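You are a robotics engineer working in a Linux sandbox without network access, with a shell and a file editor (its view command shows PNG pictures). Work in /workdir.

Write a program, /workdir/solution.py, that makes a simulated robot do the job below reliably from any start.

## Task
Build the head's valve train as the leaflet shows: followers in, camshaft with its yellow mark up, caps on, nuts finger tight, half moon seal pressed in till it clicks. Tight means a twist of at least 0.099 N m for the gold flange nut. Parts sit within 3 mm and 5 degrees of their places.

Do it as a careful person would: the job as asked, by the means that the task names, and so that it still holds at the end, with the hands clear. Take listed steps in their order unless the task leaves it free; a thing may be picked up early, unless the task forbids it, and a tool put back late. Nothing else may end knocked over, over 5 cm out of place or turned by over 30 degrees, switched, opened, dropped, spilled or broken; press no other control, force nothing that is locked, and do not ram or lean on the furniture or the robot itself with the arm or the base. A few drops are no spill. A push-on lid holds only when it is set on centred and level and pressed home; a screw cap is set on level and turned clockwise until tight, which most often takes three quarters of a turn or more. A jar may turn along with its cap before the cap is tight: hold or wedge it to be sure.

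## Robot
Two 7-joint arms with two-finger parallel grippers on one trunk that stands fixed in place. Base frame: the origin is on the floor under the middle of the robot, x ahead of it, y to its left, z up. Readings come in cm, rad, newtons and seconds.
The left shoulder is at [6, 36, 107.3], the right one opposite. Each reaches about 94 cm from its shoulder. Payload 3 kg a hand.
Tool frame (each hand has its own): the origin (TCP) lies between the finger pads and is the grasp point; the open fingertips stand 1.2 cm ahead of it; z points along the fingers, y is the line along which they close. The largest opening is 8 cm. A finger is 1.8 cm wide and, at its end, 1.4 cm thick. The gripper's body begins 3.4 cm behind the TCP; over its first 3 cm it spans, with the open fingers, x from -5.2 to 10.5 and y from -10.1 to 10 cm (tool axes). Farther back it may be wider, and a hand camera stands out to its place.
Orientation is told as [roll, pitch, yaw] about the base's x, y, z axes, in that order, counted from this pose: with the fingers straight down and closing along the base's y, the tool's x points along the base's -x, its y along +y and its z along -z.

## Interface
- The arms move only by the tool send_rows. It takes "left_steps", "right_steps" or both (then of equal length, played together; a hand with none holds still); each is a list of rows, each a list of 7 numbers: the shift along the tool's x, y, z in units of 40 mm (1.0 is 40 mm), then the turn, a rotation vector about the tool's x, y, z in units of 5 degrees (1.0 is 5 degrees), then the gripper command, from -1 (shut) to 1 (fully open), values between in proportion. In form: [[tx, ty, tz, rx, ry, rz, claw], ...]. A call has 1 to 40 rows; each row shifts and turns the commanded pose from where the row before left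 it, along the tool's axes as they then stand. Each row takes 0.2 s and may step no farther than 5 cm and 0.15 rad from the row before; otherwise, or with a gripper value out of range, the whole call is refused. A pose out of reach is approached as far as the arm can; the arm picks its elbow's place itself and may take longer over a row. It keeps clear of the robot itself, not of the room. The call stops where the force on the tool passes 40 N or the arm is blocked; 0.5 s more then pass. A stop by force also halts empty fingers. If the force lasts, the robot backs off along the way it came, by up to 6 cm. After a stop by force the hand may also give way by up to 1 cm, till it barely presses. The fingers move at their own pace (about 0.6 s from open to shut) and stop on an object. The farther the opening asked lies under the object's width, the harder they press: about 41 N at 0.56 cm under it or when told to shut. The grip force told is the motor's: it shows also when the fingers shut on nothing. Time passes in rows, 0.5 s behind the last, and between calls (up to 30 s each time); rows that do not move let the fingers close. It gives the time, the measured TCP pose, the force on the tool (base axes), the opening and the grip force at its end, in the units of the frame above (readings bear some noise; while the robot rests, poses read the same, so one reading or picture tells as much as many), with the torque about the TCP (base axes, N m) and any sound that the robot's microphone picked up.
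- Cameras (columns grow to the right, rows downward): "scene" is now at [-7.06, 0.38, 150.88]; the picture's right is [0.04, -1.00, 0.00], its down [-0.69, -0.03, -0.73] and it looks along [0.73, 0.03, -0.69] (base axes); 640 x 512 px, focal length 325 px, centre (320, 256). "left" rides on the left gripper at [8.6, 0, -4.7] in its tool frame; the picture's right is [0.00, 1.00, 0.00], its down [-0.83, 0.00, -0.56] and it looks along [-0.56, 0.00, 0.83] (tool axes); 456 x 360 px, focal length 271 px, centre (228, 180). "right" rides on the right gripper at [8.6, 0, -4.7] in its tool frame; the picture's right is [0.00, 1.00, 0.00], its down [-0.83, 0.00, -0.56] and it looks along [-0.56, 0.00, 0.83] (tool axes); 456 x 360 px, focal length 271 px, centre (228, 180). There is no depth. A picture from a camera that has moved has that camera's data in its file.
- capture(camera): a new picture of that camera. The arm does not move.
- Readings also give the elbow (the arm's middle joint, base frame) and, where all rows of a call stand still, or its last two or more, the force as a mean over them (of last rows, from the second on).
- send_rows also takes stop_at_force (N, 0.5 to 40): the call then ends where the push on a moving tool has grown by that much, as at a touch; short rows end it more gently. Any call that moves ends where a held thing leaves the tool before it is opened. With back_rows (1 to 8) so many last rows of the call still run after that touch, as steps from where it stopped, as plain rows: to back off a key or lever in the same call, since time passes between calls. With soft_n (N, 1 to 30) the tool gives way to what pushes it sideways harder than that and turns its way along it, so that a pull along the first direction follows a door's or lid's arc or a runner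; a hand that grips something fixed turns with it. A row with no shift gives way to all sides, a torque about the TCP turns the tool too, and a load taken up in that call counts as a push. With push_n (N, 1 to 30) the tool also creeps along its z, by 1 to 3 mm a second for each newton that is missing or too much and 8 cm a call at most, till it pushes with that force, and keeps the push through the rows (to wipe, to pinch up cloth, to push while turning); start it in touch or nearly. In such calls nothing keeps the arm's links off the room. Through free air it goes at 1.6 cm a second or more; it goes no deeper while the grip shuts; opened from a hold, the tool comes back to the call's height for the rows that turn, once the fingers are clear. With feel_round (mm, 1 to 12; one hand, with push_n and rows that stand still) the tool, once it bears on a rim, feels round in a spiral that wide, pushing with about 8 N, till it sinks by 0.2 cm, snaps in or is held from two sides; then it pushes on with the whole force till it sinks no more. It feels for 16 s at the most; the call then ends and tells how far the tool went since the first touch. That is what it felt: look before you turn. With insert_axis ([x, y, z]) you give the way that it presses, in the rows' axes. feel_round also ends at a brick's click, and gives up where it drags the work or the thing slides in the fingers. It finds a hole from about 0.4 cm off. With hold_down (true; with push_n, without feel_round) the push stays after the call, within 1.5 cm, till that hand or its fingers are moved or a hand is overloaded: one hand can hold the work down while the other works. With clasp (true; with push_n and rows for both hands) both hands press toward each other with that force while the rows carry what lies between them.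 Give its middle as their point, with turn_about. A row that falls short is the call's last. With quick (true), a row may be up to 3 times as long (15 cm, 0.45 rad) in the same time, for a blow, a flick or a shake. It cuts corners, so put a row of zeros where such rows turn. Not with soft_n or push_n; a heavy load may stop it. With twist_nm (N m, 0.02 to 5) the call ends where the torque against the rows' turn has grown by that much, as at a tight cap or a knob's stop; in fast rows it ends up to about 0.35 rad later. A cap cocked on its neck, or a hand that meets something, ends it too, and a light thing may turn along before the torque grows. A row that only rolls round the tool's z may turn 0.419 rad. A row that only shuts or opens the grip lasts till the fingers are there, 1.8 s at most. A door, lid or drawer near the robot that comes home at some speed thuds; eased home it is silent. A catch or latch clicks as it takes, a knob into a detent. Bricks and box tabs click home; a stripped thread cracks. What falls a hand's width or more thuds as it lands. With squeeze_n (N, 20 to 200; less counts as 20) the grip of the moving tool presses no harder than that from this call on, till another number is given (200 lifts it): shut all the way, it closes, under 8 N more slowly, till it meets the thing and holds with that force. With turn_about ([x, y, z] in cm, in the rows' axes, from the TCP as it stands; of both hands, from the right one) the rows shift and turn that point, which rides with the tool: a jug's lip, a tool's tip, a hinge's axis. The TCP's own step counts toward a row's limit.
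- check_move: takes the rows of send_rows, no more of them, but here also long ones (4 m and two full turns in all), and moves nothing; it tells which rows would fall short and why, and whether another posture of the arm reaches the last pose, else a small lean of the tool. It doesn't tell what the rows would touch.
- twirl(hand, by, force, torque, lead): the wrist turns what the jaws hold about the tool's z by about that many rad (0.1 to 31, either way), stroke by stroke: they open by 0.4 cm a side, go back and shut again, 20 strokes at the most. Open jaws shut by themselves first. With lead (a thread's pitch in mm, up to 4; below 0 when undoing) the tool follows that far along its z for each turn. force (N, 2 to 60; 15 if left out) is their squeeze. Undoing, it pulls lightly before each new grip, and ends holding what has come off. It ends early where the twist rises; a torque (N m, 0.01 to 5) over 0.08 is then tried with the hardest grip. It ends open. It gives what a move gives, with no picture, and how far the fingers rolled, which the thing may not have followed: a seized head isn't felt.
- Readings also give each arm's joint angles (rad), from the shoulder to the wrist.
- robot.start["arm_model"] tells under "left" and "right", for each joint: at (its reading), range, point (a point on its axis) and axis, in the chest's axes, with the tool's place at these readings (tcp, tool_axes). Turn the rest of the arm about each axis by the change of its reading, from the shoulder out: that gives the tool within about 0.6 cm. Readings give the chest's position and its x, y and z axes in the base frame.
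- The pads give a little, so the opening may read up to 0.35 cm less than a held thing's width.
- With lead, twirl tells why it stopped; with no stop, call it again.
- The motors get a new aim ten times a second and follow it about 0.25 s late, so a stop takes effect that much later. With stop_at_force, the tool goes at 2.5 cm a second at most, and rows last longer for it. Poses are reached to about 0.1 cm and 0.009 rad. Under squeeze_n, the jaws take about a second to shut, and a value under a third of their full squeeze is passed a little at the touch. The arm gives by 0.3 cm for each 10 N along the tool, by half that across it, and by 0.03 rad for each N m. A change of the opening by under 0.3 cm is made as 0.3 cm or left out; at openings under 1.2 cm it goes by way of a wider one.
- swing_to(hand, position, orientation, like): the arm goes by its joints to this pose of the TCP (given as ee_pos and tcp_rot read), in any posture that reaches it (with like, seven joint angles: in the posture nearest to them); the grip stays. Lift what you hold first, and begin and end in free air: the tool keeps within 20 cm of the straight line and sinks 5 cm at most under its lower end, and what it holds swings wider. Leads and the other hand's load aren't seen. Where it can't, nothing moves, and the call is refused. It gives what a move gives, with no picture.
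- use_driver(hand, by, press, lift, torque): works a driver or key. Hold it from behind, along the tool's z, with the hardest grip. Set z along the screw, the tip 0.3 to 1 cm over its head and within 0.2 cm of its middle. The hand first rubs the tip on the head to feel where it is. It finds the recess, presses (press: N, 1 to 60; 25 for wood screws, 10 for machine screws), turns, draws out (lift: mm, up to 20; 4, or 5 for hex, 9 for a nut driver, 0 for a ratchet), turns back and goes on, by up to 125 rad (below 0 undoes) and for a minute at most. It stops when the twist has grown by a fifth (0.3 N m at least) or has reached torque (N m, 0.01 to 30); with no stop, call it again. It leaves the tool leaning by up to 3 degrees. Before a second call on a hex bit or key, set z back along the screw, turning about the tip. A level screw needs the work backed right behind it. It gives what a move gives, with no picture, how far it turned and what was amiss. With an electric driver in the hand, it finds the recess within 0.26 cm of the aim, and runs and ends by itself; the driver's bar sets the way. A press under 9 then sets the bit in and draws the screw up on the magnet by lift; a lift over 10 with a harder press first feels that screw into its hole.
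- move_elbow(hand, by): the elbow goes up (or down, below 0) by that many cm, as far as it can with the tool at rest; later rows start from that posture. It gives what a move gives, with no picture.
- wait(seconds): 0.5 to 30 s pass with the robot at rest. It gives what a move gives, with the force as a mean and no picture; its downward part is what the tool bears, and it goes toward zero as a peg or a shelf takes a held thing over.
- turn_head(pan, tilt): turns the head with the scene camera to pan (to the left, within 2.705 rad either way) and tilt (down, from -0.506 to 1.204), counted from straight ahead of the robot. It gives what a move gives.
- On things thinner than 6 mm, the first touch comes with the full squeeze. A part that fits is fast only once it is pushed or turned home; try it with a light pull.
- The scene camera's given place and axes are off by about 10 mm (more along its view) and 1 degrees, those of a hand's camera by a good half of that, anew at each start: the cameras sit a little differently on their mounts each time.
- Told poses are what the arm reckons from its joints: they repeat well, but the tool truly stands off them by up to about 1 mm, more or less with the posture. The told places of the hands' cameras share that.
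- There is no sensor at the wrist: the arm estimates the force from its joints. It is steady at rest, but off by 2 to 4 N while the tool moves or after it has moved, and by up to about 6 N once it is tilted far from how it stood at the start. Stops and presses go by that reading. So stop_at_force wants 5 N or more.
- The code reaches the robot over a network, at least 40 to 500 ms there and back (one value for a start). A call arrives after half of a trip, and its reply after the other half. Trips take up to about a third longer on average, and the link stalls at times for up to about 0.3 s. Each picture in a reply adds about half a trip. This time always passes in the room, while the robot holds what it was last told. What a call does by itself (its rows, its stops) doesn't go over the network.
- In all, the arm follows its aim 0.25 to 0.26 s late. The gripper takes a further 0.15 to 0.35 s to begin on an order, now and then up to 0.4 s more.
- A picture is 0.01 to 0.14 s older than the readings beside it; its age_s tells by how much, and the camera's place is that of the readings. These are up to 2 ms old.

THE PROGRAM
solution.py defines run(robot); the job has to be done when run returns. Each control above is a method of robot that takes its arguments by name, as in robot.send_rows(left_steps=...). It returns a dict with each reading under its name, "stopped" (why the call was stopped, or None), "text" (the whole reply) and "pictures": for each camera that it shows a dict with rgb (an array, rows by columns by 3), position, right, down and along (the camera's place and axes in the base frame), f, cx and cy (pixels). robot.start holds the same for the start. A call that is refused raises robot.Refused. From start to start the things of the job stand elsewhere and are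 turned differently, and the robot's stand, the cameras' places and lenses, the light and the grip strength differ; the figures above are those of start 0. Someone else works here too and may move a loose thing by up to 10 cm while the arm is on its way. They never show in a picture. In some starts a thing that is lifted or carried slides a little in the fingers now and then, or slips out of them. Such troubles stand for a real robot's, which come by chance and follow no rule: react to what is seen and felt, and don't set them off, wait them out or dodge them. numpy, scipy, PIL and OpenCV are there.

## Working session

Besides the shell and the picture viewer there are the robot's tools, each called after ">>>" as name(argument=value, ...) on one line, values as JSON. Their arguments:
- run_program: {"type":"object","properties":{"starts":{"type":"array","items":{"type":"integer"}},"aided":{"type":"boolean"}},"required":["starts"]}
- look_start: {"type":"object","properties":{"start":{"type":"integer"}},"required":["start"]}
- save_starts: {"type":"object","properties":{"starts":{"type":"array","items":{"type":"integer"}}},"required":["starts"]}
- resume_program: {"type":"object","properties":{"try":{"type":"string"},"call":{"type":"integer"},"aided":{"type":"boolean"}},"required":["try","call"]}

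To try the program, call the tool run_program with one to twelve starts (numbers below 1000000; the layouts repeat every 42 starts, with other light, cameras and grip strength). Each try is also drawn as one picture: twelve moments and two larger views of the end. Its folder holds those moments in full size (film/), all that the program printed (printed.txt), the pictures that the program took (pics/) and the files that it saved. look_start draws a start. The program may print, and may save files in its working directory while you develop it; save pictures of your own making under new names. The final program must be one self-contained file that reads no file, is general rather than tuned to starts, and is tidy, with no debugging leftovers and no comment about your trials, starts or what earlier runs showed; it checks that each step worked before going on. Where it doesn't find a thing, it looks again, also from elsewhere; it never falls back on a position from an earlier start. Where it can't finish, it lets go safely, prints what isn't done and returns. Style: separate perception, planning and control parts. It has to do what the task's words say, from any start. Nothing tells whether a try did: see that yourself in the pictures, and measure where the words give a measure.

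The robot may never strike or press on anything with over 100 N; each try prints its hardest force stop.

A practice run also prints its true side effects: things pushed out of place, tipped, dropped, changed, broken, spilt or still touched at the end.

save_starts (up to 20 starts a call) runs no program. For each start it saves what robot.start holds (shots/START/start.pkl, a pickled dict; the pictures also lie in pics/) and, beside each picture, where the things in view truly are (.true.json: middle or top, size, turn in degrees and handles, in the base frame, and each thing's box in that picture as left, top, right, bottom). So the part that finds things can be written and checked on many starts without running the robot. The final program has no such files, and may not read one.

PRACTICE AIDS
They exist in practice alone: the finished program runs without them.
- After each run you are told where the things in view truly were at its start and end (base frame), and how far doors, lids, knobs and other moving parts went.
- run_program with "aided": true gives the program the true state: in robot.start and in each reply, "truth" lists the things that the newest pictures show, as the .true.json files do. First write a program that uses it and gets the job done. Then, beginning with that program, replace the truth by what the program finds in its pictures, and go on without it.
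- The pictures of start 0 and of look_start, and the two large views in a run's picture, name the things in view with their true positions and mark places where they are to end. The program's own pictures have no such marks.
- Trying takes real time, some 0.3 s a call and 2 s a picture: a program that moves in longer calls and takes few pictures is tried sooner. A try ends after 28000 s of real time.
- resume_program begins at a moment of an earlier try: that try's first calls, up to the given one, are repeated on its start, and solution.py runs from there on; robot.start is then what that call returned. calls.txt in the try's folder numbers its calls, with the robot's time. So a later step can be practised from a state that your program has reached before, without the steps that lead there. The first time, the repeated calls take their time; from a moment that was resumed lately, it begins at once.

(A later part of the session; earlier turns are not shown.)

```bash
cd /workdir; cat dev/src/e_planning.py dev/src/f_control.py
```

```text
# ============================================================================
# Planning: which arm takes a part, with which grip, and along which way
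# ============================================================================

REACH = 71.2
YAW_RANGE = 152
UNKNOWN_TOP = BENCH_Z + 5


def wrist_at(arm, poses):
    """Where the wrist's joints meet: behind the tool, and off its axis toward the shoulder."""
    axes = poses[..., :3, 2]
    behind = poses[..., :3, 3] - WRIST_BACK * axes
    inward = arm.shoulder - behind
    inward = inward - np.sum(inward * axes, -1, keepdims=True) * axes
    return behind + WRIST_OFFSET * inward / np.linalg.norm(inward, axis=-1, keepdims=True)


def stretch(arm, poses):
    """The distance from the shoulder to the wrist, which sets what the arm can reach."""
    return np.linalg.norm(wrist_at(arm, poses) - arm.shoulder, axis=-1)


def easy_yaw(arm, positions):
    """The tool's yaw at which the wrist is in the middle of its travel."""
    way = positions - arm.shoulder
    return np.degrees(np.arctan2(way[..., 1], way[..., 0])) - 45 * arm.sign


def wrist_turn(arm, poses):
    yaws = np.degrees(np.arctan2(-poses[..., 1, 0], -poses[..., 0, 0]))
    return wrap(yaws - easy_yaw(arm, poses[..., :3, 3]))


def within_reach(arm, pose):
    """The pose, drawn toward the shoulder as far as the arm needs."""
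    inward = (arm.shoulder - pose[:3, 3]) * [1, 1, 0]
    while stretch(arm, pose) > REACH + 0.2:
        pose = shift(*0.2 * inward / np.linalg.norm(inward)) @ pose
    return pose


def glide(arm, start, goal, step=4.0):
    """The poses along a straight line, with the wrist turning the way round that it can."""
    ends = []
    for pose in (start, goal):
        _, pitch, roll = Rotation.from_matrix((pose @ FINGERS_DOWN)[:3, :3]).as_euler("ZYX", degrees=True)
        ends.append(np.r_[pose[:3, 3], easy_yaw(arm, pose[:3, 3]) + wrist_turn(arm, pose), pitch, roll])
    change = ends[1] - ends[0]
    turn = np.hypot(abs(change[3]) + abs(change[5]), change[4])
    count = int(max(np.linalg.norm(change[:3]) / step, turn / 8)) + 1
    return [tool_pose(values[:3], *values[3:]) for values in np.linspace(*ends, count + 1)[1:]]


class Relief:
    """The heights of what stands on the bench, as a map in the head's frame."""

    CELL, HALF = 0.2, 60

    def __init__(self, parts, rest):
        tops = [(apply(pose, [[x + i * dx, y + j * dy, top] for i in (-1, 1) for j in (-1, 1)]))
                for pose, blocks in [(np.eye(4), FIXED_BLOCKS), (RACK_POSE, RACK_BLOCKS), (rest, REST_BLOCKS)]
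                if pose is not None for x, y, dx, dy, top in blocks]
        tops += [apply(part.pose, prism.corners) for part in parts for prism in part.shape.prisms]
        heights = np.full((round(2 * self.HALF / self.CELL),) * 2, BENCH_Z, np.float32)
        for corners in sorted(tops, key=lambda corners: corners[:, 2].max()):
            cv2.fillConvexPoly(heights, cv2.convexHull(self.cells(corners)), float(corners[:, 2].max()))
        self.lean = cv2.erode(heights, np.ones((3, 3), np.uint8))
        self.tight, self.roomy = (
            cv2.dilate(heights, cv2.getStructuringElement(cv2.MORPH_ELLIPSE, (size, size))) for size in (3, 13))

    def cells(self, points):
        cells = np.round((points[..., :2] + self.HALF) / self.CELL)
        return np.clip(cells, 0, 2 * self.HALF / self.CELL - 1).astype(np.int32)

    def hides(self, points, eye):
        """Which points lie in or behind something, as seen from the eye."""
        rays = points[..., None, :] + np.linspace(0, 0.9, 60)[:, None] ** 2 * (eye - points[..., None, :])
        columns, rows = np.moveaxis(self.cells(rays), -1, 0)
        return np.any(rays[..., 2] < self.lean[rows, columns] - 0.25, -1)

    def room(self, points):
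        """How high each set of points is over the map: reckoned tightly, and with a margin to the sides."""
        columns, rows = np.moveaxis(self.cells(points), -1, 0)
        return [(points[..., 2] - heights[rows, columns]).min(-1) for heights in (self.tight, self.roomy)]


def placed(poses, points):
    return points @ poses[:, :3, :3].transpose(0, 2, 1) + poses[:, None, :3, 3]


def hand_at(arm, poses):
    """For each tool pose, points on the hand's body and on the wrist."""
    return np.concatenate([placed(poses, HAND_BODY), wrist_at(arm, poses)[:, None] + WRIST_JOINT], 1)


def strain(arm, relief, poses, opening, reach=REACH):
    """How awkward each tool pose is; infinite where the arm cannot take it or the hand would hit something."""
    costs = np.full(len(poses), np.inf)
    stretches, turns = stretch(arm, poses), np.abs(wrist_turn(arm, poses))
    able = (stretches < reach) & (turns < YAW_RANGE)
    body = hand_at(arm, poses[able])
    (body_room, body_margin), (finger_room, _) = (
        relief.room(body), relief.room(placed(poses[able], finger_points(opening))))
    lowest = body[..., 2].min(1)
    cost = (0.5 * np.maximum(stretches[able] - 69.5, 0) + 0.02 * np.maximum(turns[able] - 135, 0)
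            + 0.4 * np.maximum(UNKNOWN_TOP - lowest, 0) + 0.5 * np.clip(0.3 - body_margin, 0, 1.5))
    costs[able] = np.where((body_room > 0) & (finger_room > 0) & (lowest > BENCH_Z + 1.6), cost, np.inf)
    for pose in arm.shunned:
        costs += 4 * np.all(np.abs(poses - pose)[:, :3] < [0.3, 0.3, 0.3, 1.5], (1, 2))
    return costs


def route(arm, relief, goal, load):
    """The poses from where the arm is to a goal: up as far as needed, across, and down."""
    start = arm.aim
    across = np.array([within_reach(arm, pose) for pose in [start] + glide(arm, start, goal, 1.0)])
    ahead = np.vstack([finger_points(arm.gap), finger_points(max(arm.gap, arm.opening)), load])
    points = np.concatenate([hand_at(arm, across), placed(across, ahead)], 1)
    clear = np.minimum(relief.room(points)[1], points[..., 2].min(1) - BENCH_Z - 1.3)
    height = np.max(across[:, 2, 3] + 1.5 - clear)
    first, last = (shift(z=max(0, height - pose[2, 3])) @ pose for pose in (start, goal))
    way = [within_reach(arm, pose) for pose in glide(arm, first, last)[:-1]] + [last]
    if first[2, 3] > start[2, 3]:
        way = glide(arm, start, first, 2.0) + [first] + way
    if last[2, 3] > goal[2, 3]:
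        way += [last] * 2 + glide(arm, last, goal, 2.0)
    return way


def looking_at(point, distance, yaw, pitch, roll=0):
    """The tool pose whose camera has a point in the middle of its free view."""
    tool = tool_pose((0, 0, 0), yaw, pitch, roll)
    return shift(*point - apply(tool @ CAMERA_MOUNT, [0, -distance * sin(8), distance * cos(8)])) @ tool


def plan_head_look(arm, relief, turn, pitch):
    """A tool pose with about this turn of the wrist and this pitch that shows many bolt holes, or None."""
    choices = np.array(list(itertools.product((0, -5, 5, -10, 10), (22, 26), range(-5, 56, 10), range(-30, 31, 15))))
    yaw = easy_yaw(arm, np.zeros(3)) - arm.sign * turn
    poses = np.array([looking_at([0, y, FLOOR_Z], distance, yaw, *lean) for y, distance, *lean in choices])
    cameras = poses @ CAMERA_MOUNT
    across, down, depth = np.moveaxis(placed(inverse(cameras), BOLT_HOLES), -1, 0)
    sights = cameras[:, None, :3, 3] - BOLT_HOLES
    steep = sights[..., 2] > cos(36) * np.linalg.norm(sights, axis=2)
    shown = np.sum(steep & (np.abs(across / depth) < 0.75) & (np.abs(down / depth + 0.13) < 0.44), 1)
    costs = strain(arm, relief, shift(z=-3) @ poses, 8) + np.abs(choices[:, 2:] - [pitch, 0]) @ [0.12, 0.04] - shown
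    costs[(shown < 3) | (stretch(arm, poses) > REACH)] = np.inf
    return poses[costs.argmin()] if np.isfinite(costs.min()) else None


def plan_look(arms, relief, point, distance):
    """The arm and the tool pose that look down on a point best."""
    options = []
    for arm in arms:
        leans = list(itertools.product(range(0, 360, 30), (42, 32, 20, 5)))
        poses = np.array([looking_at(point, distance, yaw, pitch) for yaw, pitch in leans])
        costs = strain(arm, relief, shift(z=-2) @ poses, 8) + 0.1 * (42 - np.array(leans)[:, 1])
        costs += np.abs(wrist_turn(arm, poses) - wrist_turn(arm, arm.aim)) / 200 + 0.7 * arm.parked
        options.append((costs.min(), arm, poses[costs.argmin()]))
    cost, arm, pose = min(options, key=lambda option: option[0])
    if not np.isfinite(cost):
        raise Trouble("no camera gets over that place")
    return arm, pose


def tips_on(point, yaw, pitch):
    """The tool pose in which the lowest edge of the shut fingers lies on a point."""
    tool = tool_pose((0, 0, 0), yaw, pitch)
    return shift(*point - apply(tool, [-0.9 * np.sign(pitch), 0, 1.2])) @ tool


def plan_press(arms, relief, points, yaws):
    """The arm and the tool pose that set the shut fingers on one of some points most squarely."""
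    choices = list(itertools.product(points, yaws, (0, -8, 8, -15, 15, -22, 22)))
    poses = np.array([tips_on(np.array(point), yaw, pitch) for point, yaw, pitch in choices])
    leans = np.array([abs(pitch) for _, _, pitch in choices])
    costs = np.array([strain(arm, relief, shift(z=0.4) @ poses, 0) + leans / 5 + arm.parked for arm in arms])
    if not np.isfinite(costs.min()):
        raise Trouble("no fingertip gets to that place")
    side, best = np.unravel_index(costs.argmin(), costs.shape)
    return arms[side], poses[best]


@dataclass(eq=False)
class Grip:
    """The tool's pose in a part's frame, and the part's width between the pads.

    A grip that is not square reaches farther, but is only good for shifting a part on the bench.
    """

    pose: np.ndarray
    width: float
    cost: float
    square: bool = True


def grip_from_above(tips, yaw, pitch, width, roll=0, aside=0.0):
    """A grip on a part's z axis, or aside from it along y, with the fingertips' lowest corner at a given height."""
    height = tips + 1.2 * cos(pitch) + 0.9 * abs(sin(pitch))
    return Grip(tool_pose((0, aside, height), yaw, pitch, roll), width, (pitch / 22) ** 2 + abs(roll) / 2, roll == 0)


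PITCHES = (0, -5, 5, -8, 8, -11, 11, -15, 15, -19, 19, -23, 23, -27, 27, 32)
SLANTS = [(pitch, roll) for pitch in range(-24, 25, 6) for roll in range(-21, 22, 3) if roll]
GRIPS = {
    FOLLOWER: [grip_from_above(1.7, 0, pitch, 3.0) for pitch in PITCHES]
    + [grip_from_above(1.35, 0, pitch, 3.0, roll) for pitch, roll in SLANTS],
    CAP: [grip_from_above(1.3, 0, pitch, 1.6) for pitch in PITCHES],
    NUT: [grip_from_above(0.3, 0, pitch, 1.3) for pitch in PITCHES],
    SEAL: [grip_from_above(-0.85, 0, pitch, 1.3) for pitch in PITCHES]
    + [grip_from_above(-0.85, 0, pitch, 1.3, roll) for pitch, roll in SLANTS]
    + [grip_from_above(-0.45 - abs(pitch) / 90, 90, pitch, 3.35, aside=aside) for pitch in PITCHES[:9] for aside in (-0.15, 0.15)],
    CAMSHAFT: [Grip(tool_pose((0, -4.75, 0), yaw, 0, roll) @ shift(z=-0.3), 2.2, (roll / 30) ** 2)
               for yaw in (90, -90) for roll in range(-45, 46, 5)],
}
OPEN_TO_TAKE, OPEN_TO_LEAVE = 1.3, 0.7


def alike(kind, pose):
    """All the poses in which a part looks as it does in this one."""
    return np.array([pose @ spin(z=angle) for angle in range(0, 360, kind.symmetry)])


def rate_grips(choices, relief, kind, pose, slack):
    """For each pair of arm and grip that can have a part in this pose: the cost, and the tool's pose."""
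    rated, poses = {}, alike(kind, pose)
    for arm, grip in choices:
        tools = poses @ grip.pose
        costs = strain(arm, relief, tools, grip.width + slack) + np.abs(wrist_turn(arm, tools)) / 500
        if np.isfinite(costs.min()):
            rated[arm, grip] = costs.min() + grip.cost / 2, tools[costs.argmin()]
    return rated


@dataclass
class Leg:
    """One carry of a part: to its goal or, if it is not the last leg, to a place on the bench."""

    arm: object
    grip: Grip
    take: np.ndarray
    leave: np.ndarray
    last: bool
    cost: float


def legs_between(takes, leaves, last, further=0.0):
    return [Leg(*choice, takes[choice][1], leaves[choice][1], last, takes[choice][0] + leaves[choice][0] + further)
            for choice in takes if choice in leaves]


def cheapest(legs):
    return min(legs, key=lambda leg: leg.cost, default=None)


def rate_goal(arms, relief, kind, goal):
    square = [grip for grip in GRIPS[kind] if grip.square]
    return rate_grips(itertools.product(arms, square), relief, kind, goal, OPEN_TO_LEAVE)


def plan_direct(arms, relief, part, goal):
    """The best way to carry a part to its goal in one leg, or None."""
    leaves = rate_goal(arms, relief, part.kind, goal)
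    return cheapest(legs_between(rate_grips(leaves, relief, part.kind, part.pose, OPEN_TO_TAKE), leaves, True))


def resting_places(arms, relief, kind, spots):
    """Upright poses on spots of (x, y, level, room), each with a cost; the handiest for both arms come first."""
    size = np.linalg.norm((kind.shape.points - kind.shape.centre)[:, :2], axis=1).max()
    spots = spots[spots[:, 3] > size + 0.5]
    spots = spots[relief.room(spots[:, None, :3] + np.c_[arc(size), np.full(24, 0.1)])[1] > 0]
    far = np.max([np.linalg.norm(spots[:, :2] - arm.shoulder[:2], axis=1) for arm in arms], 0)
    chosen = []
    for spot in spots[np.argsort(np.maximum(far, 76) - 4 * np.minimum(spots[:, 3] - size, 2))]:
        if len(chosen) < 50 and all(np.linalg.norm(spot[:2] - other[:2]) > 1.8 for other in chosen):
            chosen.append(spot)
    return [(Part(kind, np.eye(4)).resting(x, y, level, yaw).pose, max(0, 2 + size - room))
            for x, y, level, room in chosen for yaw in range(0, kind.symmetry, 30)]


def plan_relay(arms, relief, part, goal, spots):
    """A leg to a place on the bench from where another arm or another grip does better, or None."""
    kind = part.kind
    for square in (True, False):
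        choices = itertools.product(arms, [grip for grip in GRIPS[kind] if grip.square == square])
        takes = rate_grips(choices, relief, kind, part.pose, OPEN_TO_TAKE)
        if takes:
            break
    takes = dict(sorted(takes.items(), key=lambda item: item[1][0])[:12])
    leaves = rate_goal(arms, relief, kind, goal)
    legs = []
    for place, cramped in resting_places(arms, relief, kind, spots) if takes and leaves else []:
        onward = cheapest(legs_between(rate_grips(leaves, relief, kind, place, OPEN_TO_TAKE + 0.4), leaves, True))
        if onward or np.linalg.norm(place[:2, 3] - part.pose[:2, 3]) > 5:
            further = cramped + (onward.cost if onward else 20)
            legs += legs_between(takes, rate_grips(takes, relief, kind, place, OPEN_TO_TAKE), False, further)
        if sum(leg.cost < 20 for leg in legs) > 150:
            break
    return cheapest(legs)


@dataclass
class Strokes:
    """How a nut is turned: from the first yaw clockwise by the sweep, again and again."""

    arm: object
    pitch: float
    first: float
    sweep: float


def nut_tool(stud, tips, yaw, pitch):
    return shift(*stud[:2]) @ grip_from_above(tips, yaw, pitch, 1.3).pose


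def plan_strokes(arms, relief, stud, tips):
    """The arm and the lean that turn a nut farthest in one stroke with the least lean."""
    options = []
    turns = np.arange(-150, 151, 10)
    for arm, pitch in itertools.product(arms, (0, -5, -10, -15, -20, -24, 10, 20, 28)):
        yaws = easy_yaw(arm, stud) + turns
        poses = np.array([nut_tool(stud, tips, yaw, pitch) for yaw in yaws])
        costs = strain(arm, relief, poses, 2.2, REACH - 0.6 if pitch else REACH)
        for sweep in (60, 120, 180, 240):
            windows = np.lib.stride_tricks.sliding_window_view(costs + np.abs(turns) / 1000, sweep // 10 + 1).max(1)
            cost = windows.min() + 180 / sweep + (pitch / 18) ** 2 + 0.5 * bool(pitch) + 0.3 * arm.parked
            options.append((cost, Strokes(arm, pitch, yaws[windows.argmin()] + sweep, sweep)))
    cost, strokes = min(options, key=lambda option: option[0])
    if not np.isfinite(cost):
        raise Trouble("no arm can turn the nut")
    return strokes


# ============================================================================
# Control: an arm, commanded in the head's frame
# ============================================================================

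class Lost(Trouble):
    """A part is not where it was thought to be, on the bench or in the fingers."""


class Arm:
    """Sends poses as rows and keeps track of the commanded pose, its aim."""

    def __init__(self, robot, side, readings):
        self.robot, self.side, self.readings = robot, side, readings
        self.sign = 1 if side == "left" else -1
        self.origin = np.eye(4)
        self.mount = CAMERA_MOUNT
        self.aim = self.pose
        self.opening = 8.0
        self.parked = False
        self.shunned = []

    @property
    def pose(self):
        roll, pitch, yaw = np.degrees(self.readings[self.side + "_tcp_rot"])
        return inverse(self.origin) @ tool_pose(self.readings[self.side + "_ee_pos"], yaw, pitch, roll)

    @property
    def gap(self):
        return self.readings[self.side + "_finger_gap"]

    @property
    def shoulder(self):
        return apply(inverse(self.origin), np.add(self.readings["chest position"], [6, 36 * self.sign, 0]))

    @property
    def parking(self):
        return inverse(self.origin) @ tool_pose((44, 48 * self.sign, 106), -30 * self.sign)

    def rebase(self, origin):
        """From now on, reckons from this pose of the present frame."""
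        self.origin = self.origin @ origin
        self.aim = inverse(origin) @ self.aim

    def look(self):
        return View(self.robot.capture(camera=self.side)["pictures"][self.side], self.pose, self.mount, self.gap)

    def play(self, steps, **options):
        """Plays poses, and numbers as finger openings; tells why the robot stopped, if it did."""
        for first in range(0, len(steps), 40):
            rows = []
            for step in steps[first:first + 40]:
                pose, self.opening = (self.aim, step) if np.isscalar(step) else (step, self.opening)
                change = inverse(self.aim) @ pose
                turn = Rotation.from_matrix(change[:3, :3]).as_rotvec(degrees=True)
                rows.append(np.round([*change[:3, 3] / 4, *turn / 5, self.opening / 4 - 1], 7).tolist())
                self.aim = pose
            try:
                self.readings.update(self.robot.send_rows(**{self.side + "_steps": rows}, **options))
            except self.robot.Refused as refusal:
                self.aim = self.pose
                raise Trouble(f"a move was refused: {refusal}") from refusal
            stop = self.readings["stopped"]
            if stop:
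                self.aim = self.pose
                if "left the tool" in stop:
                    raise Lost("the part left the fingers")
                return stop
        return None

    def off_aim(self):
        miss = inverse(self.aim) @ self.pose
        return np.linalg.norm(miss[:3, 3]) > 0.45 or Rotation.from_matrix(miss[:3, :3]).magnitude() > 0.04

    def follow(self, poses):
        """Goes through free air to the last pose and comes to rest there."""
        goal = poses[-1]
        for _ in range(3):
            stop = self.play(poses + [goal] * 2)
            if stop:
                raise Trouble(f"the {self.side} arm was stopped on its way: {stop}")
            if not self.off_aim():
                miss = inverse(self.aim) @ self.pose
                turn = Rotation.from_matrix(miss[:3, :3]).as_rotvec(degrees=True)
                self.aim = self.aim @ shift(*miss[:3, 3] / 2) @ spin(*turn / 2)
                return
            self.aim = self.pose
            poses = glide(self, self.aim, goal)
        raise Trouble(f"the {self.side} arm falls short")

    def go(self, goal, step=2.0):
        self.follow(glide(self, self.aim, goal, step))

    def rise(self, height):
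        self.go(within_reach(self, shift(z=height) @ self.aim))

    def touch(self, goal, force, step=0.2):
        """Goes slowly toward a goal; tells whether something was in the way."""
        stop = self.play(glide(self, self.aim, goal, step) + [goal], stop_at_force=force)
        if self.off_aim():
            self.aim = self.pose
        return stop is not None

    def feel_in(self, width_mm):
        """Feels round on a rim till the held part sinks in."""
        self.play([self.aim] * 3, push_n=6, feel_round=width_mm, insert_axis=(-self.aim[2, :3]).tolist())
        self.aim = self.pose

    def open_to(self, opening):
        self.play([float(min(opening, 8)), self.aim])

    def close(self, squeeze):
        self.play([0.0, self.aim, self.aim], squeeze_n=squeeze)

    def press(self, pose, depth, force):
        """Presses down over a pose and lifts off again; returns how far above it the tool stopped, and the sounds."""
        self.go(shift(z=depth[0]) @ pose)
        self.touch(shift(z=depth[1]) @ pose, force, 0.1)
        height, told = self.pose[2, 3] - pose[2, 3], self.readings["text"]
        self.go(shift(z=depth[0]) @ pose)
        return height, told
```

```bash
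cd /workdir; cat dev/src/g_job.py
```

```text
# ============================================================================
# The job
# ============================================================================

@dataclass
class Fit:
    """How a kind of part goes in, by its heights over its seat.

    It meets the head at the first, is surely inside below the second, and rests at the last.
    It is let go at the third, or lower if the hand has room.
    """

    seats: list
    meets: float
    inside: float
    let_go: float
    rests: float
    squeeze: float


FITS = {
    FOLLOWER: Fit([shift(0, y, -4.35) for y in sorted(BORES)], 1.75, 1.35, 1.15, 0, 60),
    CAMSHAFT: Fit([shift()], 1.5, 0.25, 0, 0, 60),
    CAP: Fit([shift(0, y, 0) for y in BEARINGS], 3.1, 2.5, 1.1, 0, 60),
    NUT: Fit([shift(x, y, 2) for y in BEARINGS for x in (-STUD_X, STUD_X)], 1.1, 0.92, 0.7, 0.7, 60),
    SEAL: Fit([shift(0, NOTCH_Y, 0)], 0.9, 0.72, 0.6, 0.6, 25),
}
LIKENESS = {FOLLOWER: 0.36, CAMSHAFT: 0.16, CAP: 0.45, NUT: 0.28, SEAL: 0.18}
NO_LOAD = np.zeros((0, 3))


class Bench:
    """What is known of the bench, and the looking that keeps this up to date."""

    LOOK_FIRST = {FOLLOWER: (-7, 23), CAMSHAFT: (-15, -1), NUT: (-14, -26), CAP: (-4, -26), SEAL: (5, -26)}
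    LOOK_NEXT = [(-16, 20), (3, 26), (-16, 9), (-16, -12), (-8, -38), (4, -38)]

    def __init__(self, robot):
        readings = dict(robot.start)
        self.arms = [Arm(robot, side, readings) for side in ("left", "right")]
        self.parts = []
        self.rest = None
        self.surveys = []
        self.mistaken = []
        self.taken = []

    def relief(self, without=None):
        return Relief([part for part in self.parts if part is not without], self.rest)

    def loose(self, kind):
        return [part for part in self.parts if part.kind is kind and not part.fitted]

    def missing(self, kind):
        return len(FITS[kind].seats) - sum(part.kind is kind for part in self.parts)

    def spots(self, kind):
        """Where a part may be set down: on bare bench, on the camshaft's empty rest, or where parts have stood."""
        spots = [[*part.centre[:2], part.foot, 3.5] for part in self.taken if (part.kind is FOLLOWER) == (kind is FOLLOWER)]
        if self.rest is not None and not self.loose(CAMSHAFT):
            spots += [[*apply(self.rest, [x, y, REST_PLATE]), 4.5 + x / 2] for x in (0, -1.9) for y in (0, -3, 3)]
        return np.vstack([*spots, bare_spots(self.surveys[-6:])])

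    def park(self, arm):
        if not arm.parked:
            arm.follow(route(arm, self.relief(), arm.parking, NO_LOAD))
            arm.parked = True

    def bring(self, arm, goal, carried=None, load=NO_LOAD):
        """Moves an arm clear of everything to a pose, with the other one out of the way."""
        for other in self.arms:
            if other is not arm:
                self.park(other)
        arm.parked = False
        arm.follow(route(arm, self.relief(carried), goal, load))

    def find_head(self):
        """Looks down on the bench here and there till the head shows, and makes it the frame."""
        for arm in self.arms:
            arm.go(arm.parking, 4)
            arm.parked = True
        for x, y in [(74, -4), (74, -17), (66, -34), (74, 9), (72, 24), (62, 40), (58, -14), (58, 8), (66, -52)]:
            arm = self.arms[y < 0]
            arm.go(looking_at(np.array([x, y, 82.0]), 32.5, -180 * arm.sign, 36), 4)
            head = find_head(arm.look())
            if head is not None:
                arm.parked = False
                for each in self.arms:
                    each.rebase(head)
                return
            arm.go(arm.parking, 4)
        raise Trouble("the head is nowhere to be seen")

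    def calibrate(self, arm):
        """Looks at the head from several sides and touches its wall, to learn where it and the camera are."""
        calibration = Calibration()
        for turn, pitch in [(135, 45), (100, 5), (55, 35), (5, 5), (-45, 35), (-95, 15), (-135, 35), (-20, 25),
                            (75, 15), (120, 25), (140, 5)]:
            pose = plan_head_look(arm, self.relief(), turn, pitch)
            if pose is not None:
                with suppress(Trouble):
                    self.bring(arm, pose)
                    calibration.add(arm.look())
            if len(calibration.sightings) >= 6:
                break
        if len(calibration.sightings) < 4 or calibration.misfit > 0.2:
            raise Trouble(f"the {arm.side} camera does not make out the head")
        _, pose = plan_press([arm], self.relief(), [(-5.85, y, 0) for y in (-13, -4.75, 4.75, 13)], range(0, 360, 30))
        arm.close(20)
        self.bring(arm, calibration.head @ shift(z=2.5) @ pose)
        height, _ = arm.press(calibration.head @ pose, (0.9, -0.9), 6)
        if abs(height) < 0.6:
            calibration.fix_height(calibration.head[2, 3] + height)
        arm.rebase(calibration.head)
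        arm.mount = calibration.mount
        arm.opening = 8.0

    def overlook(self, point, distance):
        arm, pose = plan_look(self.arms, self.relief(), point, distance)
        arm.opening = 8.0
        self.bring(arm, pose)
        return arm.look()

    def survey(self, kind, x, y):
        """Looks down on a patch of the bench and notes the loose parts of a kind on it anew."""
        centre = np.array([x, y, BENCH_Z + (1.1 if kind is CAMSHAFT else 0.6)])
        view = self.overlook(centre, 27)
        self.surveys.append(view)
        self.parts = [part for part in self.parts if part not in self.loose(kind)
                      or np.linalg.norm((part.centre - centre)[:2]) > 17 or not view.shows(part.centre, 20)]
        for model in [Part(kind, np.eye(4), cradled) for cradled in ((True, False) if kind is SEAL else (False,))]:
            if self.missing(kind):
                self.scan(model, view, centre)
        if self.rest is None and self.loose(CAMSHAFT):
            self.rest = self.loose(CAMSHAFT)[0].pose

    def scan(self, model, view, centre):
        """Notes the parts in the model's posture that a picture shows, the clearest first."""
        kind = model.kind
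        found = spot_parts(model, view, centre, 18, 3 if kind is CAMSHAFT else 6 + 2 * self.missing(kind))
        found = [align(part, [view], sighted_freedoms(part, view, 0.3, 0.7)) for part in found]
        for part in found:
            part.clarity = likeness(part, [view])
        for part in sorted(found, key=lambda part: -part.clarity):
            mistakes = sum(other.kind is kind and np.linalg.norm(part.centre - other.centre) < 1 for other in self.mistaken)
            if self.missing(kind) and part.clarity > LIKENESS[kind] and mistakes < 2 and self.has_room(part, view):
                self.parts.append(part)

    def has_room(self, part, view):
        """Whether a part can be there, or would lie in or behind something else."""
        relief = Relief(self.parts, None if part.kind is CAMSHAFT else self.rest)
        inner = apply(part.pose, part.shape.centre + 0.7 * (part.shape.points[::5] - part.shape.centre))
        return relief.hides(inner, view.eye).mean() < 0.15

    def search(self, kind, near=None):
        """Surveys the bench, from a likely place outward, till every part of a kind is accounted for."""
        near = self.LOOK_FIRST[kind] if near is None else tuple(near[:2])
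        places = {near, *self.LOOK_FIRST.values(), *self.LOOK_NEXT}
        for x, y in sorted(places, key=lambda place: np.hypot(*np.subtract(place, near))):
            if self.missing(kind):
                self.survey(kind, x, y)

    def measure(self, part, arm, take):
        """Finds a part's exact pose in two close pictures, on the way down to it."""
        kind = part.kind
        guesses = [part]
        if kind is CAMSHAFT:
            views = [self.overlook(apply(part.pose, [0, y, 0]), 19) for y in (3, -12)]
        else:
            views = []
            for height in (9, 3.5):
                self.bring(arm, within_reach(arm, shift(z=height) @ take))
                views.append(arm.look())
            guesses += spot_parts(part, views[0], np.r_[part.centre[:2], part.foot], 2, 1)
        guesses = [align(guess, views, sighted_freedoms(guess, views[0], 0.35, 1.1)) for guess in guesses]
        seen = max(guesses, key=lambda guess: likeness(guess, views))
        if kind is not CAMSHAFT:
            tilted = align(seen, views, tilt_freedoms(14))
            seen = tilted if likeness(tilted, views) > 1.25 * likeness(seen, views) else seen
        if min(likeness(seen, [view]) for view in views) < LIKENESS[kind]:
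            self.mistaken.append(part)
            raise Lost(f"the {kind.name} is not where it was")
        part.pose = seen.pose
        if kind is CAMSHAFT:
            part.pose = part.pose @ spin(y=mark_angle(part.pose, views[1]) or 0)

    def check_seat(self, part, seat, view):
        """Makes sure from a picture that a part that was let go has come to rest in its seat."""
        view.relief = self.relief(part)
        fit = FITS[part.kind]
        seen = part.at(shift(0, 0, seat[2, 3] + fit.meets / 2 - part.pose[2, 3]) @ part.pose)
        seen = align(seen, [view], loose_freedoms(0.08, fit.meets / 2 + 0.3, 30 if part.kind is NUT else 1))
        if likeness(seen, [view]) < 0.6 * LIKENESS[part.kind]:
            raise Lost(f"the {part.kind.name} does not show in its place")
        if seen.pose[2, 3] - seat[2, 3] > fit.rests + 0.3:
            part.pose = seen.pose
            raise Trouble(f"the {part.kind.name} has not gone down into its seat")


class Hold:
    """A part in an arm's fingers, with its pose in the tool's frame."""

    def __init__(self, arm, part, pose):
        self.arm, self.part, self.pose = arm, part, pose
        self.looked = self.seen(self.pose, arm.look(), 1)[0]

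    def seen(self, guess, view, doubt):
        part = align(self.part.at(view.tool @ guess), [view], doubt * held_freedoms(view.tool))
        return inverse(view.tool) @ part.pose, agreement(part, view)

    def check(self):
        """Looks whether the part has slid in the fingers since it was taken, and allows for that."""
        if self.arm.gap < 0.5:
            raise Lost(f"the {self.part.kind.name} is not in the fingers")
        view = self.arm.look()
        looked, _ = max((self.seen(self.looked, view, doubt) for doubt in (1, 2.5)), key=lambda fit: fit[1])
        slide = looked @ inverse(self.looked)
        centre = apply(self.pose, self.part.shape.centre)
        if np.linalg.norm(apply(slide, centre) - centre) > 0.15 or angle_between(slide[:3, 2], np.eye(3)[2]) > 4:
            self.pose, self.looked = slide @ self.pose, looked


class Job:
    """The steps of the leaflet, each made of moves that are checked as they go."""

    TRIES = 8

    def __init__(self, robot):
        self.bench = Bench(robot)
        self.arms = self.bench.arms
        self.done = []

    def prepare(self):
        bench = self.bench
        bench.find_head()
        for arm in sorted(self.arms, key=lambda arm: arm.parked):
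            bench.calibrate(arm)
        for kind in (FOLLOWER, CAMSHAFT, CAP, NUT):
            bench.search(kind)

    def plan(self, parts, goal):
        """The part that gets to the goal most easily, and its next leg."""
        bench = self.bench
        options = [(part, plan_direct(self.arms, bench.relief(part), part, goal)) for part in parts]
        if not any(leg and (leg.cost < 4 or part.kind is CAMSHAFT) for part, leg in options):
            spots = bench.spots(parts[0].kind)
            options += [(part, plan_relay(self.arms, bench.relief(part), part, goal, spots)) for part in parts]
        options = [(part, leg) for part, leg in options if leg]
        if not options:
            raise Trouble(f"no way to bring a {parts[0].kind.name} to its place")
        return min(options, key=lambda option: option[1].cost + (0 if option[1].last else 1))

    def grasp(self, part, leg):
        """Closes the fingers on a part; returns its pose in the tool's frame."""
        arm, width = leg.arm, leg.grip.width
        arm.opening = min(8.0, width + OPEN_TO_TAKE)
        self.bench.bring(arm, shift(z=3.5) @ leg.take)
        arm.go(shift(z=2.6 if part.kind is CAMSHAFT else 1.4) @ leg.take)
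        if arm.touch(leg.take, 9, 0.4) and arm.pose[2, 3] > leg.take[2, 3] + 0.2:
            arm.shunned.append(leg.take)
            arm.rise(3)
            raise Lost(f"something is in the way at the {part.kind.name}")
        arm.close(FITS[part.kind].squeeze)
        if not -0.4 < arm.gap - width < 0.12:
            self.let_go(arm)
            raise Lost(f"the fingers did not get the {part.kind.name} properly")
        off = (inverse(leg.take) @ arm.pose)[:3, 3]
        return shift(-off[0], 0, -off[2]) @ inverse(leg.grip.pose)

    def let_go(self, arm):
        arm.open_to(arm.gap + OPEN_TO_LEAVE + 0.1)
        arm.rise(4.5)

    def carry(self, hold, place, above):
        """Brings a held part over a place; returns the tool's pose for leaving it there."""
        arm, part = hold.arm, hold.part
        load = apply(hold.pose, part.shape.points[::3])
        self.bench.bring(arm, shift(z=above) @ place @ inverse(hold.pose), part, load)
        hold.check()
        leave = place @ inverse(hold.pose)
        arm.go(shift(z=above - 0.4) @ leave)
        return leave

    def set_down(self, hold, place):
        """Lowers a held part onto whatever is under this place, and lets go."""
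        arm = hold.arm
        leave = self.carry(hold, place, 2.2)
        arm.touch(shift(z=-0.6) @ leave, 6)
        if hold.part.kind is FOLLOWER and arm.pose[2, 3] > leave[2, 3] + 0.2:
            arm.feel_in(3)
        hold.part.pose = arm.pose @ hold.pose
        self.let_go(arm)

    def insert(self, hold, place):
        """Lowers a held part into its seat, feeling for the way in if it meets a rim, and lets go."""
        arm, part = hold.arm, hold.part
        fit, relief = FITS[part.kind], self.bench.relief(part)
        for width_mm in (3, 4, 5):
            leave = self.carry(hold, place, fit.meets - fit.let_go + 1.0)
            lower = np.array([shift(z=-depth) @ leave for depth in np.arange(0, fit.let_go - fit.rests + 0.26, 0.05)])
            roomy = np.isfinite(strain(arm, relief, lower, arm.gap + OPEN_TO_LEAVE, REACH + 0.4))
            lowest, inside = lower[max(0, np.cumprod(roomy).sum() - 1)], leave[2, 3] + fit.inside - fit.let_go
            arm.touch(lowest, 12 if part.kind is CAMSHAFT else 6)
            if arm.pose[2, 3] > inside:
                arm.feel_in(width_mm)
            if arm.pose[2, 3] < inside:
                part.pose = shift(z=fit.rests - fit.let_go) @ place
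                self.let_go(arm)
                return
        raise Trouble(f"the {part.kind.name} does not go in")

    def move(self, part, leg):
        """Takes a part along one leg; if it cannot be left at the end, it is put back."""
        held = self.grasp(part, leg)
        if part.kind in (FOLLOWER, CAP, NUT) and part.upright:
            self.bench.taken.append(part.at(part.pose))
        part.cradled = False
        hold = Hold(leg.arm, part, held)
        leg.arm.go(shift(z=1.6) @ leg.arm.aim, 0.6)
        try:
            (self.insert if leg.last else self.set_down)(hold, leg.leave @ inverse(leg.grip.pose))
        except Lost:
            raise
        except Trouble:
            leg.arm.shunned.append(leg.leave)
            self.set_down(hold, part.pose)
            raise

    def deliver(self, kind, seat):
        """Gets some part of a kind into a seat, whatever happens to it on the way."""
        bench, goal = self.bench, shift(z=FITS[kind].let_go) @ seat
        for _ in range(self.TRIES):
            if not bench.loose(kind):
                bench.mistaken.clear()
                bench.search(kind)
            if not bench.loose(kind):
                raise Trouble(f"no {kind.name} is to be seen")
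            part, leg = self.plan(bench.loose(kind), goal)
            try:
                leg.arm.opening = min(8.0, leg.grip.width + OPEN_TO_TAKE + 1.5)
                bench.measure(part, leg.arm, leg.take)
                part, leg = self.plan([part], goal)
                self.move(part, leg)
                if leg.last:
                    if kind is not CAMSHAFT:
                        bench.check_seat(part, seat, leg.arm.look())
                    return part
            except Lost as trouble:
                print(trouble)
                bench.parts.remove(part)
                bench.search(kind, leg.arm.pose[:2, 3])
            except Trouble as trouble:
                print(trouble)
        raise Trouble(f"gave up on a {kind.name}")

    def true_up(self, camshaft):
        """Rolls the camshaft in its bearings till its mark is up."""
        for _ in range(6):
            view = self.bench.overlook(np.array([0, SPROCKET_Y + 3, 0]), 17)
            seen = align(camshaft.at(np.eye(4)), [view], loose_freedoms(0.3, 0.3, 0.5))
            roll = mark_angle(seen.pose, view)
            if agreement(seen, view) < 0.6 * LIKENESS[CAMSHAFT] or np.linalg.norm(seen.pose[:3, 3]) > 0.35:
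                raise Trouble("the camshaft does not lie in its bearings")
            if roll is not None and abs(roll) < 2.5:
                return
            turned = camshaft.at(spin(y=np.clip(25 if roll is None else roll, -25, 25)))
            leg = plan_direct(self.arms, self.bench.relief(camshaft), turned, np.eye(4))
            if leg is None:
                break
            self.grasp(turned, leg)
            leg.arm.go(leg.leave)
            self.let_go(leg.arm)
        raise Trouble("the camshaft's mark is not up")

    def run_down(self, nut):
        """Turns a nut clockwise till the fingers slip over its corners."""
        stud, lowest = nut.pose[:3, 3], 2.4
        strokes = plan_strokes(self.arms, self.bench.relief(nut), stud, lowest)
        arm, pitch, last = strokes.arm, strokes.pitch, strokes.first - strokes.sweep
        step = 7.5 if pitch else 20

        def turning(start, end, tips):
            count = int(np.ceil(abs(end - start) / step - 1e-6))
            return [nut_tool(stud, tips, yaw, pitch) for yaw in np.linspace(start, end, count + 1)[1:]]

        yaw = strokes.first - (strokes.first - yaw_of(nut.pose)) % 60
        turned, tips, slips = 0.0, 3.0, 0
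        arm.opening = 2.3
        self.bench.bring(arm, nut_tool(stud, tips + 2, yaw, pitch))
        arm.go(nut_tool(stud, tips + 1, yaw, pitch))
        if arm.touch(nut_tool(stud, tips, yaw, pitch), 9):
            raise Trouble("the fingers do not get round the nut")
        arm.close(FITS[NUT].squeeze)
        flats, back = arm.gap, []
        if not 1.1 < flats < 1.34:
            raise Trouble("the fingers did not get the nut by its flats")
        while slips < 2:
            if turned > 9 * 360:
                raise Trouble("the nut turns and turns without getting tight")
            pressed = tips - (0.12 if turned < 540 else 0.03)
            halfway = max(last, yaw - 30)
            arm.play(back + [nut_tool(stud, pressed, yaw, pitch)] + turning(yaw, halfway, pressed))
            gaps = [arm.gap]
            arm.play(turning(halfway, last, pressed) + [nut_tool(stud, pressed, last, pitch)])
            gaps.append(arm.gap)
            if min(gaps) < 1.0 or arm.off_aim():
                raise Trouble("the fingers lost the nut")
            slips = slips + 1 if max(gaps) > flats + 0.06 else 0
            turned += 0 if slips else yaw - last
            tips, yaw = max(lowest, 3.0 - 0.125 * turned / 360), strokes.first
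            back = [2.2] + turning(last, yaw, pressed) + [nut_tool(stud, tips, yaw, pitch)] * 2 + [0.0]
        arm.open_to(2.3)
        arm.rise(3)
        if turned < 3.5 * 360:
            raise Trouble("the nut jams before it is down")

    def press_home(self, seal):
        """Presses the seal with the shut fingertips till it clicks."""
        arm, flush = plan_press(self.arms, self.bench.relief(), [seal.pose[:3, 3] + [0, 0.7, 0]], (0, 180))
        arm.close(20)
        self.bench.bring(arm, shift(z=2.5) @ flush)
        for force in (25, 38):
            _, told = arm.press(flush, (1.3, -1.3), force)
            if "click" in told:
                break
        arm.opening = 5.0
        arm.rise(4)
        if "click" not in told:
            raise Trouble("the seal does not click")

    def fit(self, kind, seat):
        part = self.deliver(kind, seat)
        part.fitted = True
        if kind is CAMSHAFT:
            self.true_up(part)
        elif kind is NUT:
            self.run_down(part)
        elif kind is SEAL:
            self.press_home(part)

    def build(self):
        self.prepare()
        for kind, fit in FITS.items():
            for seat in fit.seats:
                self.fit(kind, seat)
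                self.done.append(kind)

    def withdraw(self):
        for arm in self.arms:
            self.bench.park(arm)


def run(robot):
    job = Job(robot)
    try:
        job.build()
    except Trouble as trouble:
        print("stopped:", trouble)
    job.withdraw()
    for kind, fit in FITS.items():
        if job.done.count(kind) < len(fit.seats):
            print(f"not done: {len(fit.seats) - job.done.count(kind)} x {kind.name}")
```

```bash
cd /workdir; cat dev/debug.py dev/lib.py dev/ed.py dev/build.sh dev/x_skip.py dev/show.py dev/pairs.py; ls dev runs | head -120
```

```text
# ---- DEV WRAPPER (not part of the final file) ----
import pickle as _pk, time as _tm, traceback as _tb
np.set_printoptions(precision=2, suppress=True, linewidth=200)
_LOG = []
_STATE = {"job": None, "ctx": []}
def _now():
    j = _STATE["job"]
    return j.arms[0].readings.get("time", 0) if j else 0
def _say(*a):
    _print(f"[{_now():7.1f}]", "  " * len(_STATE["ctx"]), *a, flush=True, file=_FILE)
_print, _FILE = print, open("log.txt", "w")
def print(*a):
    _say("PRINT", *a); _print(f"[{_now():.0f}]", *[str(x)[:700] for x in a])
def _p(T):
    e = Rotation.from_matrix(T[:3, :3]).as_euler("ZYX", degrees=True)
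    return f"({T[0,3]:.2f} {T[1,3]:.2f} {T[2,3]:.2f} | {e[0]:.1f} {e[1]:.1f} {e[2]:.1f})"
def _t(T):
    return _p(T @ FINGERS_DOWN)
def _fmt(a):
    if isinstance(a, Part): return f"{a.kind.name}{_p(a.pose)}"
    if isinstance(a, Kind): return a.name
    if isinstance(a, Arm): return a.side
    if isinstance(a, Leg): return f"Leg[{a.arm.side} take{_t(a.take)} leave{_t(a.leave)} last={a.last} w={a.grip.width} cost={a.cost:.2f}]"
    if isinstance(a, Hold): return "hold" + _p(a.pose)
    if isinstance(a, str): return a[:20].replace("\n", " ")
    if isinstance(a, View): return f"view{getattr(a,'number','?')}"
    if isinstance(a, np.ndarray) and a.shape == (4, 4): return _p(a)
    if isinstance(a, (list, tuple)): return "[" + ", ".join(_fmt(x) for x in a) + "]"
    if isinstance(a, (float, np.floating)): return f"{a:.3f}"
    return str(a)[:120]
def _trace(cls, name, args=True, result=True):
    f = getattr(cls, name)
    def g(self, *a, **k):
        _say(">", name, " ".join(_fmt(x) for x in a) if args and name not in ("plan", "grasp", "seen") else "") if name not in ("plan", "seen") else None
        _STATE["ctx"].append(name); c = _tm.process_time()
        try:
            r = f(self, *a, **k)
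        finally:
            _STATE["ctx"].pop()
        if result and r is not None: _say("<", name, _fmt(r), f"cpu {_tm.process_time()-c:.1f}")
        return r
    setattr(cls, name, g)
_TRUE = {"cam follower": "follower", "new camshaft": "camshaft", "cam cap": "cap", "gold flange nut": "nut"}
def _look(self):
    reply = self.robot.capture(camera=self.side)
    pic = reply["pictures"][self.side]
    v = View(pic, self.pose, self.mount, self.gap); v.number = len(_LOG); v.truth = reply.get("truth")
    j = _STATE["job"]
    _LOG.append(dict(rgb=pic["rgb"], f=pic["f"], cx=pic["cx"], cy=pic["cy"], tool=self.pose, mount=self.mount, origin=self.origin,
                     side=self.side, truth=reply.get("truth"), ctx=list(_STATE["ctx"]), time=_now(), gap=self.gap,
                     parts=[(p.kind.name, p.pose.copy(), p.fitted) for p in j.bench.parts], rest=j.bench.rest))
    near = ""
    if v.truth:
        tcp = (self.origin @ self.pose)[:3, 3]
        ts = [t for t in v.truth if t["name"] in _TRUE]
        if ts:
            t = min(ts, key=lambda t: np.linalg.norm(t["centre"] - tcp))
            if np.linalg.norm(t["centre"] - tcp) < 12:
                near = f"true {_TRUE[t['name']]} head {apply(inverse(self.origin), t['centre'])} tool {apply(inverse(self.origin @ self.pose), t['centre'])} yaw {t.get('yaw')} tilt {t.get('tilt')}"
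    _say(f"look {v.number} {self.side} {_t(self.pose)}", near)
    return v
Arm.look = _look
_play = Arm.play
def _play2(self, steps, **o):
    _STATE["calls"] = _STATE.get("calls", 0) + (len(steps) + 39) // 40
    try:
        r = _play(self, steps, **o)
    finally:
        R = self.readings; s = self.side
        snd = [l for l in R.get("text", "").split("\n") if any(w in l.lower() for w in ("sound", "hear", "click", "thud", "crack", "microphone"))]
        if not R["stopped"] and "push_n" not in o and self.off_aim(): _say("OFF AIM", _t(self.aim), _t(self.pose), R[s + "_joint angles"], R["text"].split("\n")[-3:])
        if o or R["stopped"] or snd or VERBOSE:
            _say(f"#{_STATE['calls'] + len(_LOG)}", s, len(steps), {k: v for k, v in o.items() if k != "insert_axis"}, _t(self.pose), "gap", self.gap, "F", R[s + "_ft_force"], "|", (R["stopped"] or "").replace("the force on the tool changed by as much as was asked", "TOUCH").replace("stopped in ", "")[:150], snd or "")
    return r
Arm.play = _play2
VERBOSE = False
for _c, _ns in [(Bench, "find_head calibrate survey search measure check_seat"), (Hold, "seen"), (Arm, "press"), (Job, "plan grasp set_down insert push_down true_up run_down press_home fit")]:
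    for _n in _ns.split():
        if hasattr(_c, _n): _trace(_c, _n)
_likeness = likeness
def likeness(part, views):
    r = _likeness(part, views)
    if r > 0.7 * LIKENESS[part.kind] or _STATE["ctx"][-1:] != ["survey"]:
        _say("likeness", _fmt(part), _fmt(views), f"{r:.2f}")
    return r
_mark = mark_angle
def mark_angle(pose, view):
    r = _mark(pose, view)
    if _STATE["ctx"][-1:] == ["true_up"]: _say("mark", _p(pose), r)
    return r
_solve = Calibration.solve
def _solve2(self):
    _solve(self); _say("calib", len(self.sightings), [len(s[1]) for s in self.sightings], "head", _p(self.head), "mount", _p(inverse(CAMERA_MOUNT) @ self.mount), f"misfit {self.misfit:.3f}")
Calibration.solve = _solve2
_init = Job.__init__
def _init2(self, robot):
    _init(self, robot); _STATE["job"] = self
Job.__init__ = _init2
_run = run
def run(robot):
    try:
        _run(robot)
    except Exception:
        print(_tb.format_exc())
    finally:
        j = _STATE["job"]
        _pk.dump(dict(views=_LOG, origins=[a.origin for a in j.arms], mounts=[a.mount for a in j.arms],
                      parts=[(p.kind.name, p.pose, p.fitted) for p in j.bench.parts], rest=j.bench.rest), open("log.pkl", "wb"))
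        _say("END cpu", _tm.process_time())
import sys,glob,pickle,json,os
_src=''.join(open(f).read() for f in sorted(glob.glob('/workdir/dev/src/*.py')))
exec(compile(_src,'/workdir/dev/all.py','exec'))
open('/workdir/dev/all.py','w').write(_src)
np.set_printoptions(precision=3,suppress=True,linewidth=170)
def save(n,im): cv2.imwrite(f"/workdir/view/{n}.png",np.clip(np.ascontiguousarray(im[...,::-1]),0,255).astype(np.uint8) if im.ndim==3 else im)
def camview(p):
    T=np.eye(4); T[:3,:3]=Rotation.from_matrix(np.stack([p['right'],p['down'],p['along']],1)).as_matrix(); T[:3,3]=p['position']
    return View(p,T,np.eye(4),99)
def overlay(shape,pose,view,size=340,g=.7,text='',draw=True,pad=1.25):
    rows=shape.seen_from(apply(inverse(pose),view.eye)); uv=view.project(apply(pose,rows[:,0]))
    c=(uv.min(0)+uv.max(0))/2; h=min(240,(uv.max(0)-uv.min(0)).max()/2*pad+4); k=size/2/h
    M=np.array([[k,0,size/2-k*c[0]],[0,k,size/2-k*c[1]]])
    im=cv2.warpAffine(view.rgb,M,(size,size),flags=cv2.INTER_CUBIC); im=(255*(np.clip(im,0,255)/255)**g).astype(np.uint8)
    if draw:
        for u in uv*k+M[:,2]: cv2.circle(im,(int(round(u[0])),int(round(u[1]))),1 if size>250 else 0,(255,0,0),-1)
    cv2.putText(im,text,(3,14),0,.45,(0,255,0),1); return im
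def grid(ims,cols,n='a'):
    ims=list(ims)
    while len(ims)%cols: ims.append(0*ims[0])
    save(n,np.vstack([np.hstack(ims[i:i+cols]) for i in range(0,len(ims),cols)]))
def load(run):
    import glob as _g
    d=sorted(_g.glob(f'/workdir/runs/{run:03d}_*'))[0] if isinstance(run,int) else '/workdir/runs/'+run
    L=pickle.load(open(d+'/log.pkl','rb')); L['dir']=d
    class _V:
        def __init__(s): s.c={}
        def __len__(s): return len(L['views'])
        def __getitem__(s,i):
            if i not in s.c:
                r=L['views'][i]; v=View(r,r['tool'],r['mount'],r['gap']); v.rec=r; v.number=i; s.c[i]=v
            return s.c[i]
    L['V']=_V()
    return L
KINDS={k.name:k for k in (FOLLOWER,CAMSHAFT,CAP,NUT,SEAL)}
import re
def sub(f,a,b):
    import glob
    p=glob.glob('/workdir/dev/src/'+f+'*')[0]; s=open(p).read(); assert s.count(a)==1,(f,s.count(a),a); open(p,'w').write(s.replace(a,b))
def redef(f,name,new,indent=0):
    """replace def/class `name` (at given indent) by new text"""
    import glob
    p=glob.glob('/workdir/dev/src/'+f+'*')[0]; L=open(p).read().split('\n'); pad=' '*indent
    idx=[i for i,l in enumerate(L) if re.match(pad+r'(def|class) '+name+r'\b',l)]; assert len(idx)==1,(name,idx)
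    i=idx[0]; j=i+1
    while j<len(L) and (not L[j].strip() or L[j].startswith(pad+' ')): j+=1
    while not L[j-1].strip(): j-=1
    while L[i-1].startswith(pad+'@'): i-=1
    if new: L[i:j]=new.strip('\n').split('\n')
    else:
        while j<len(L) and not L[j].strip(): j+=1
        del L[i:j]
    open(p,'w').write('\n'.join(L))
#!/bin/bash
# usage: build.sh [final | extra.py ...]
cd /workdir
if [ "$1" = final ]; then cat dev/src/*.py > solution.py; else cat dev/src/*.py dev/debug.py "$@" > solution.py; fi
python -c "import ast;ast.parse(open('/workdir/solution.py').read())" && wc -l solution.py
Job.run_down = lambda self, nut: None
exec(open('/workdir/dev/lib.py').read())
ims=[]; L=None
for a in sys.argv[1:]:
    if '_' in a: L=load(a)
    else:
        v=L['V'][int(a)]; im=(255*(v.rgb/255)**.7).astype(np.uint8); cv2.putText(im,a,(3,14),0,.5,(0,255,0),1); ims.append(im)
grid(ims,min(3,len(ims)))
exec(open('/workdir/dev/lib.py').read())
TRUE={"cam follower":FOLLOWER,"new camshaft":CAMSHAFT,"cam cap":CAP,"gold flange nut":NUT}
def pairs(runs,kind):
    out=[]
    for r in runs:
        L=load(r); R=L['views']
        for i in range(len(R)-1):
            a,b=R[i],R[i+1]
            if a['side']==b['side'] and b['truth'] and np.linalg.norm(a['tool'][:3,3]-b['tool'][:3,3]-[0,0,5.5])<1.2 and np.abs(a['tool'][:3,:3]-b['tool'][:3,:3]).max()<.03:
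                tcp=(b['origin']@b['tool'])[:3,3]; t=min([t for t in b['truth'] if t['name'] in TRUE],key=lambda t:np.linalg.norm(t['centre']-tcp),default=None)
                if t and TRUE[t['name']] is kind and t['tilt']<3 and np.linalg.norm((t['centre']-tcp)[:2])<1.5:
                    c=apply(inverse(b['origin']),t['centre']); out.append((r,i,[L['V'][i],L['V'][i+1]],c,t['yaw']+90,t['size']))
    return out
dev:
Q.pkl
all.py
ba0.py
base.py
base2.py
build.sh
debug.py
e1.py
e10.py
e11.py
e12.py
e13.py
e14.py
e2.py
e3.py
e4.py
e5.py
e6.py
e7.py
e8.py
e9.py
ed.py
lib.py
meas.py
mont.py
pairs.py
plan_test.py
sheet.py
show.py
src
tools.py
x_data.py
x_prep.py
x_skip.py
x_wrist.py

runs:
002_start1
005_start0
006_start0
007_start0
008_start0
009_start0
010_start0
011_start0
012_start0
013_start0
014_start0
015_start0
016_start0
017_start0
018_start0
019_start0
020_start0
021_start0
022_start0
022_start16
022_start20
022_start7
023_start0
023_start14
023_start16
023_start20
023_start3
023_start7
024_start0
025_start0
025_start14
025_start16
025_start5
026_start0
026_start14
026_start16
026_start5
```

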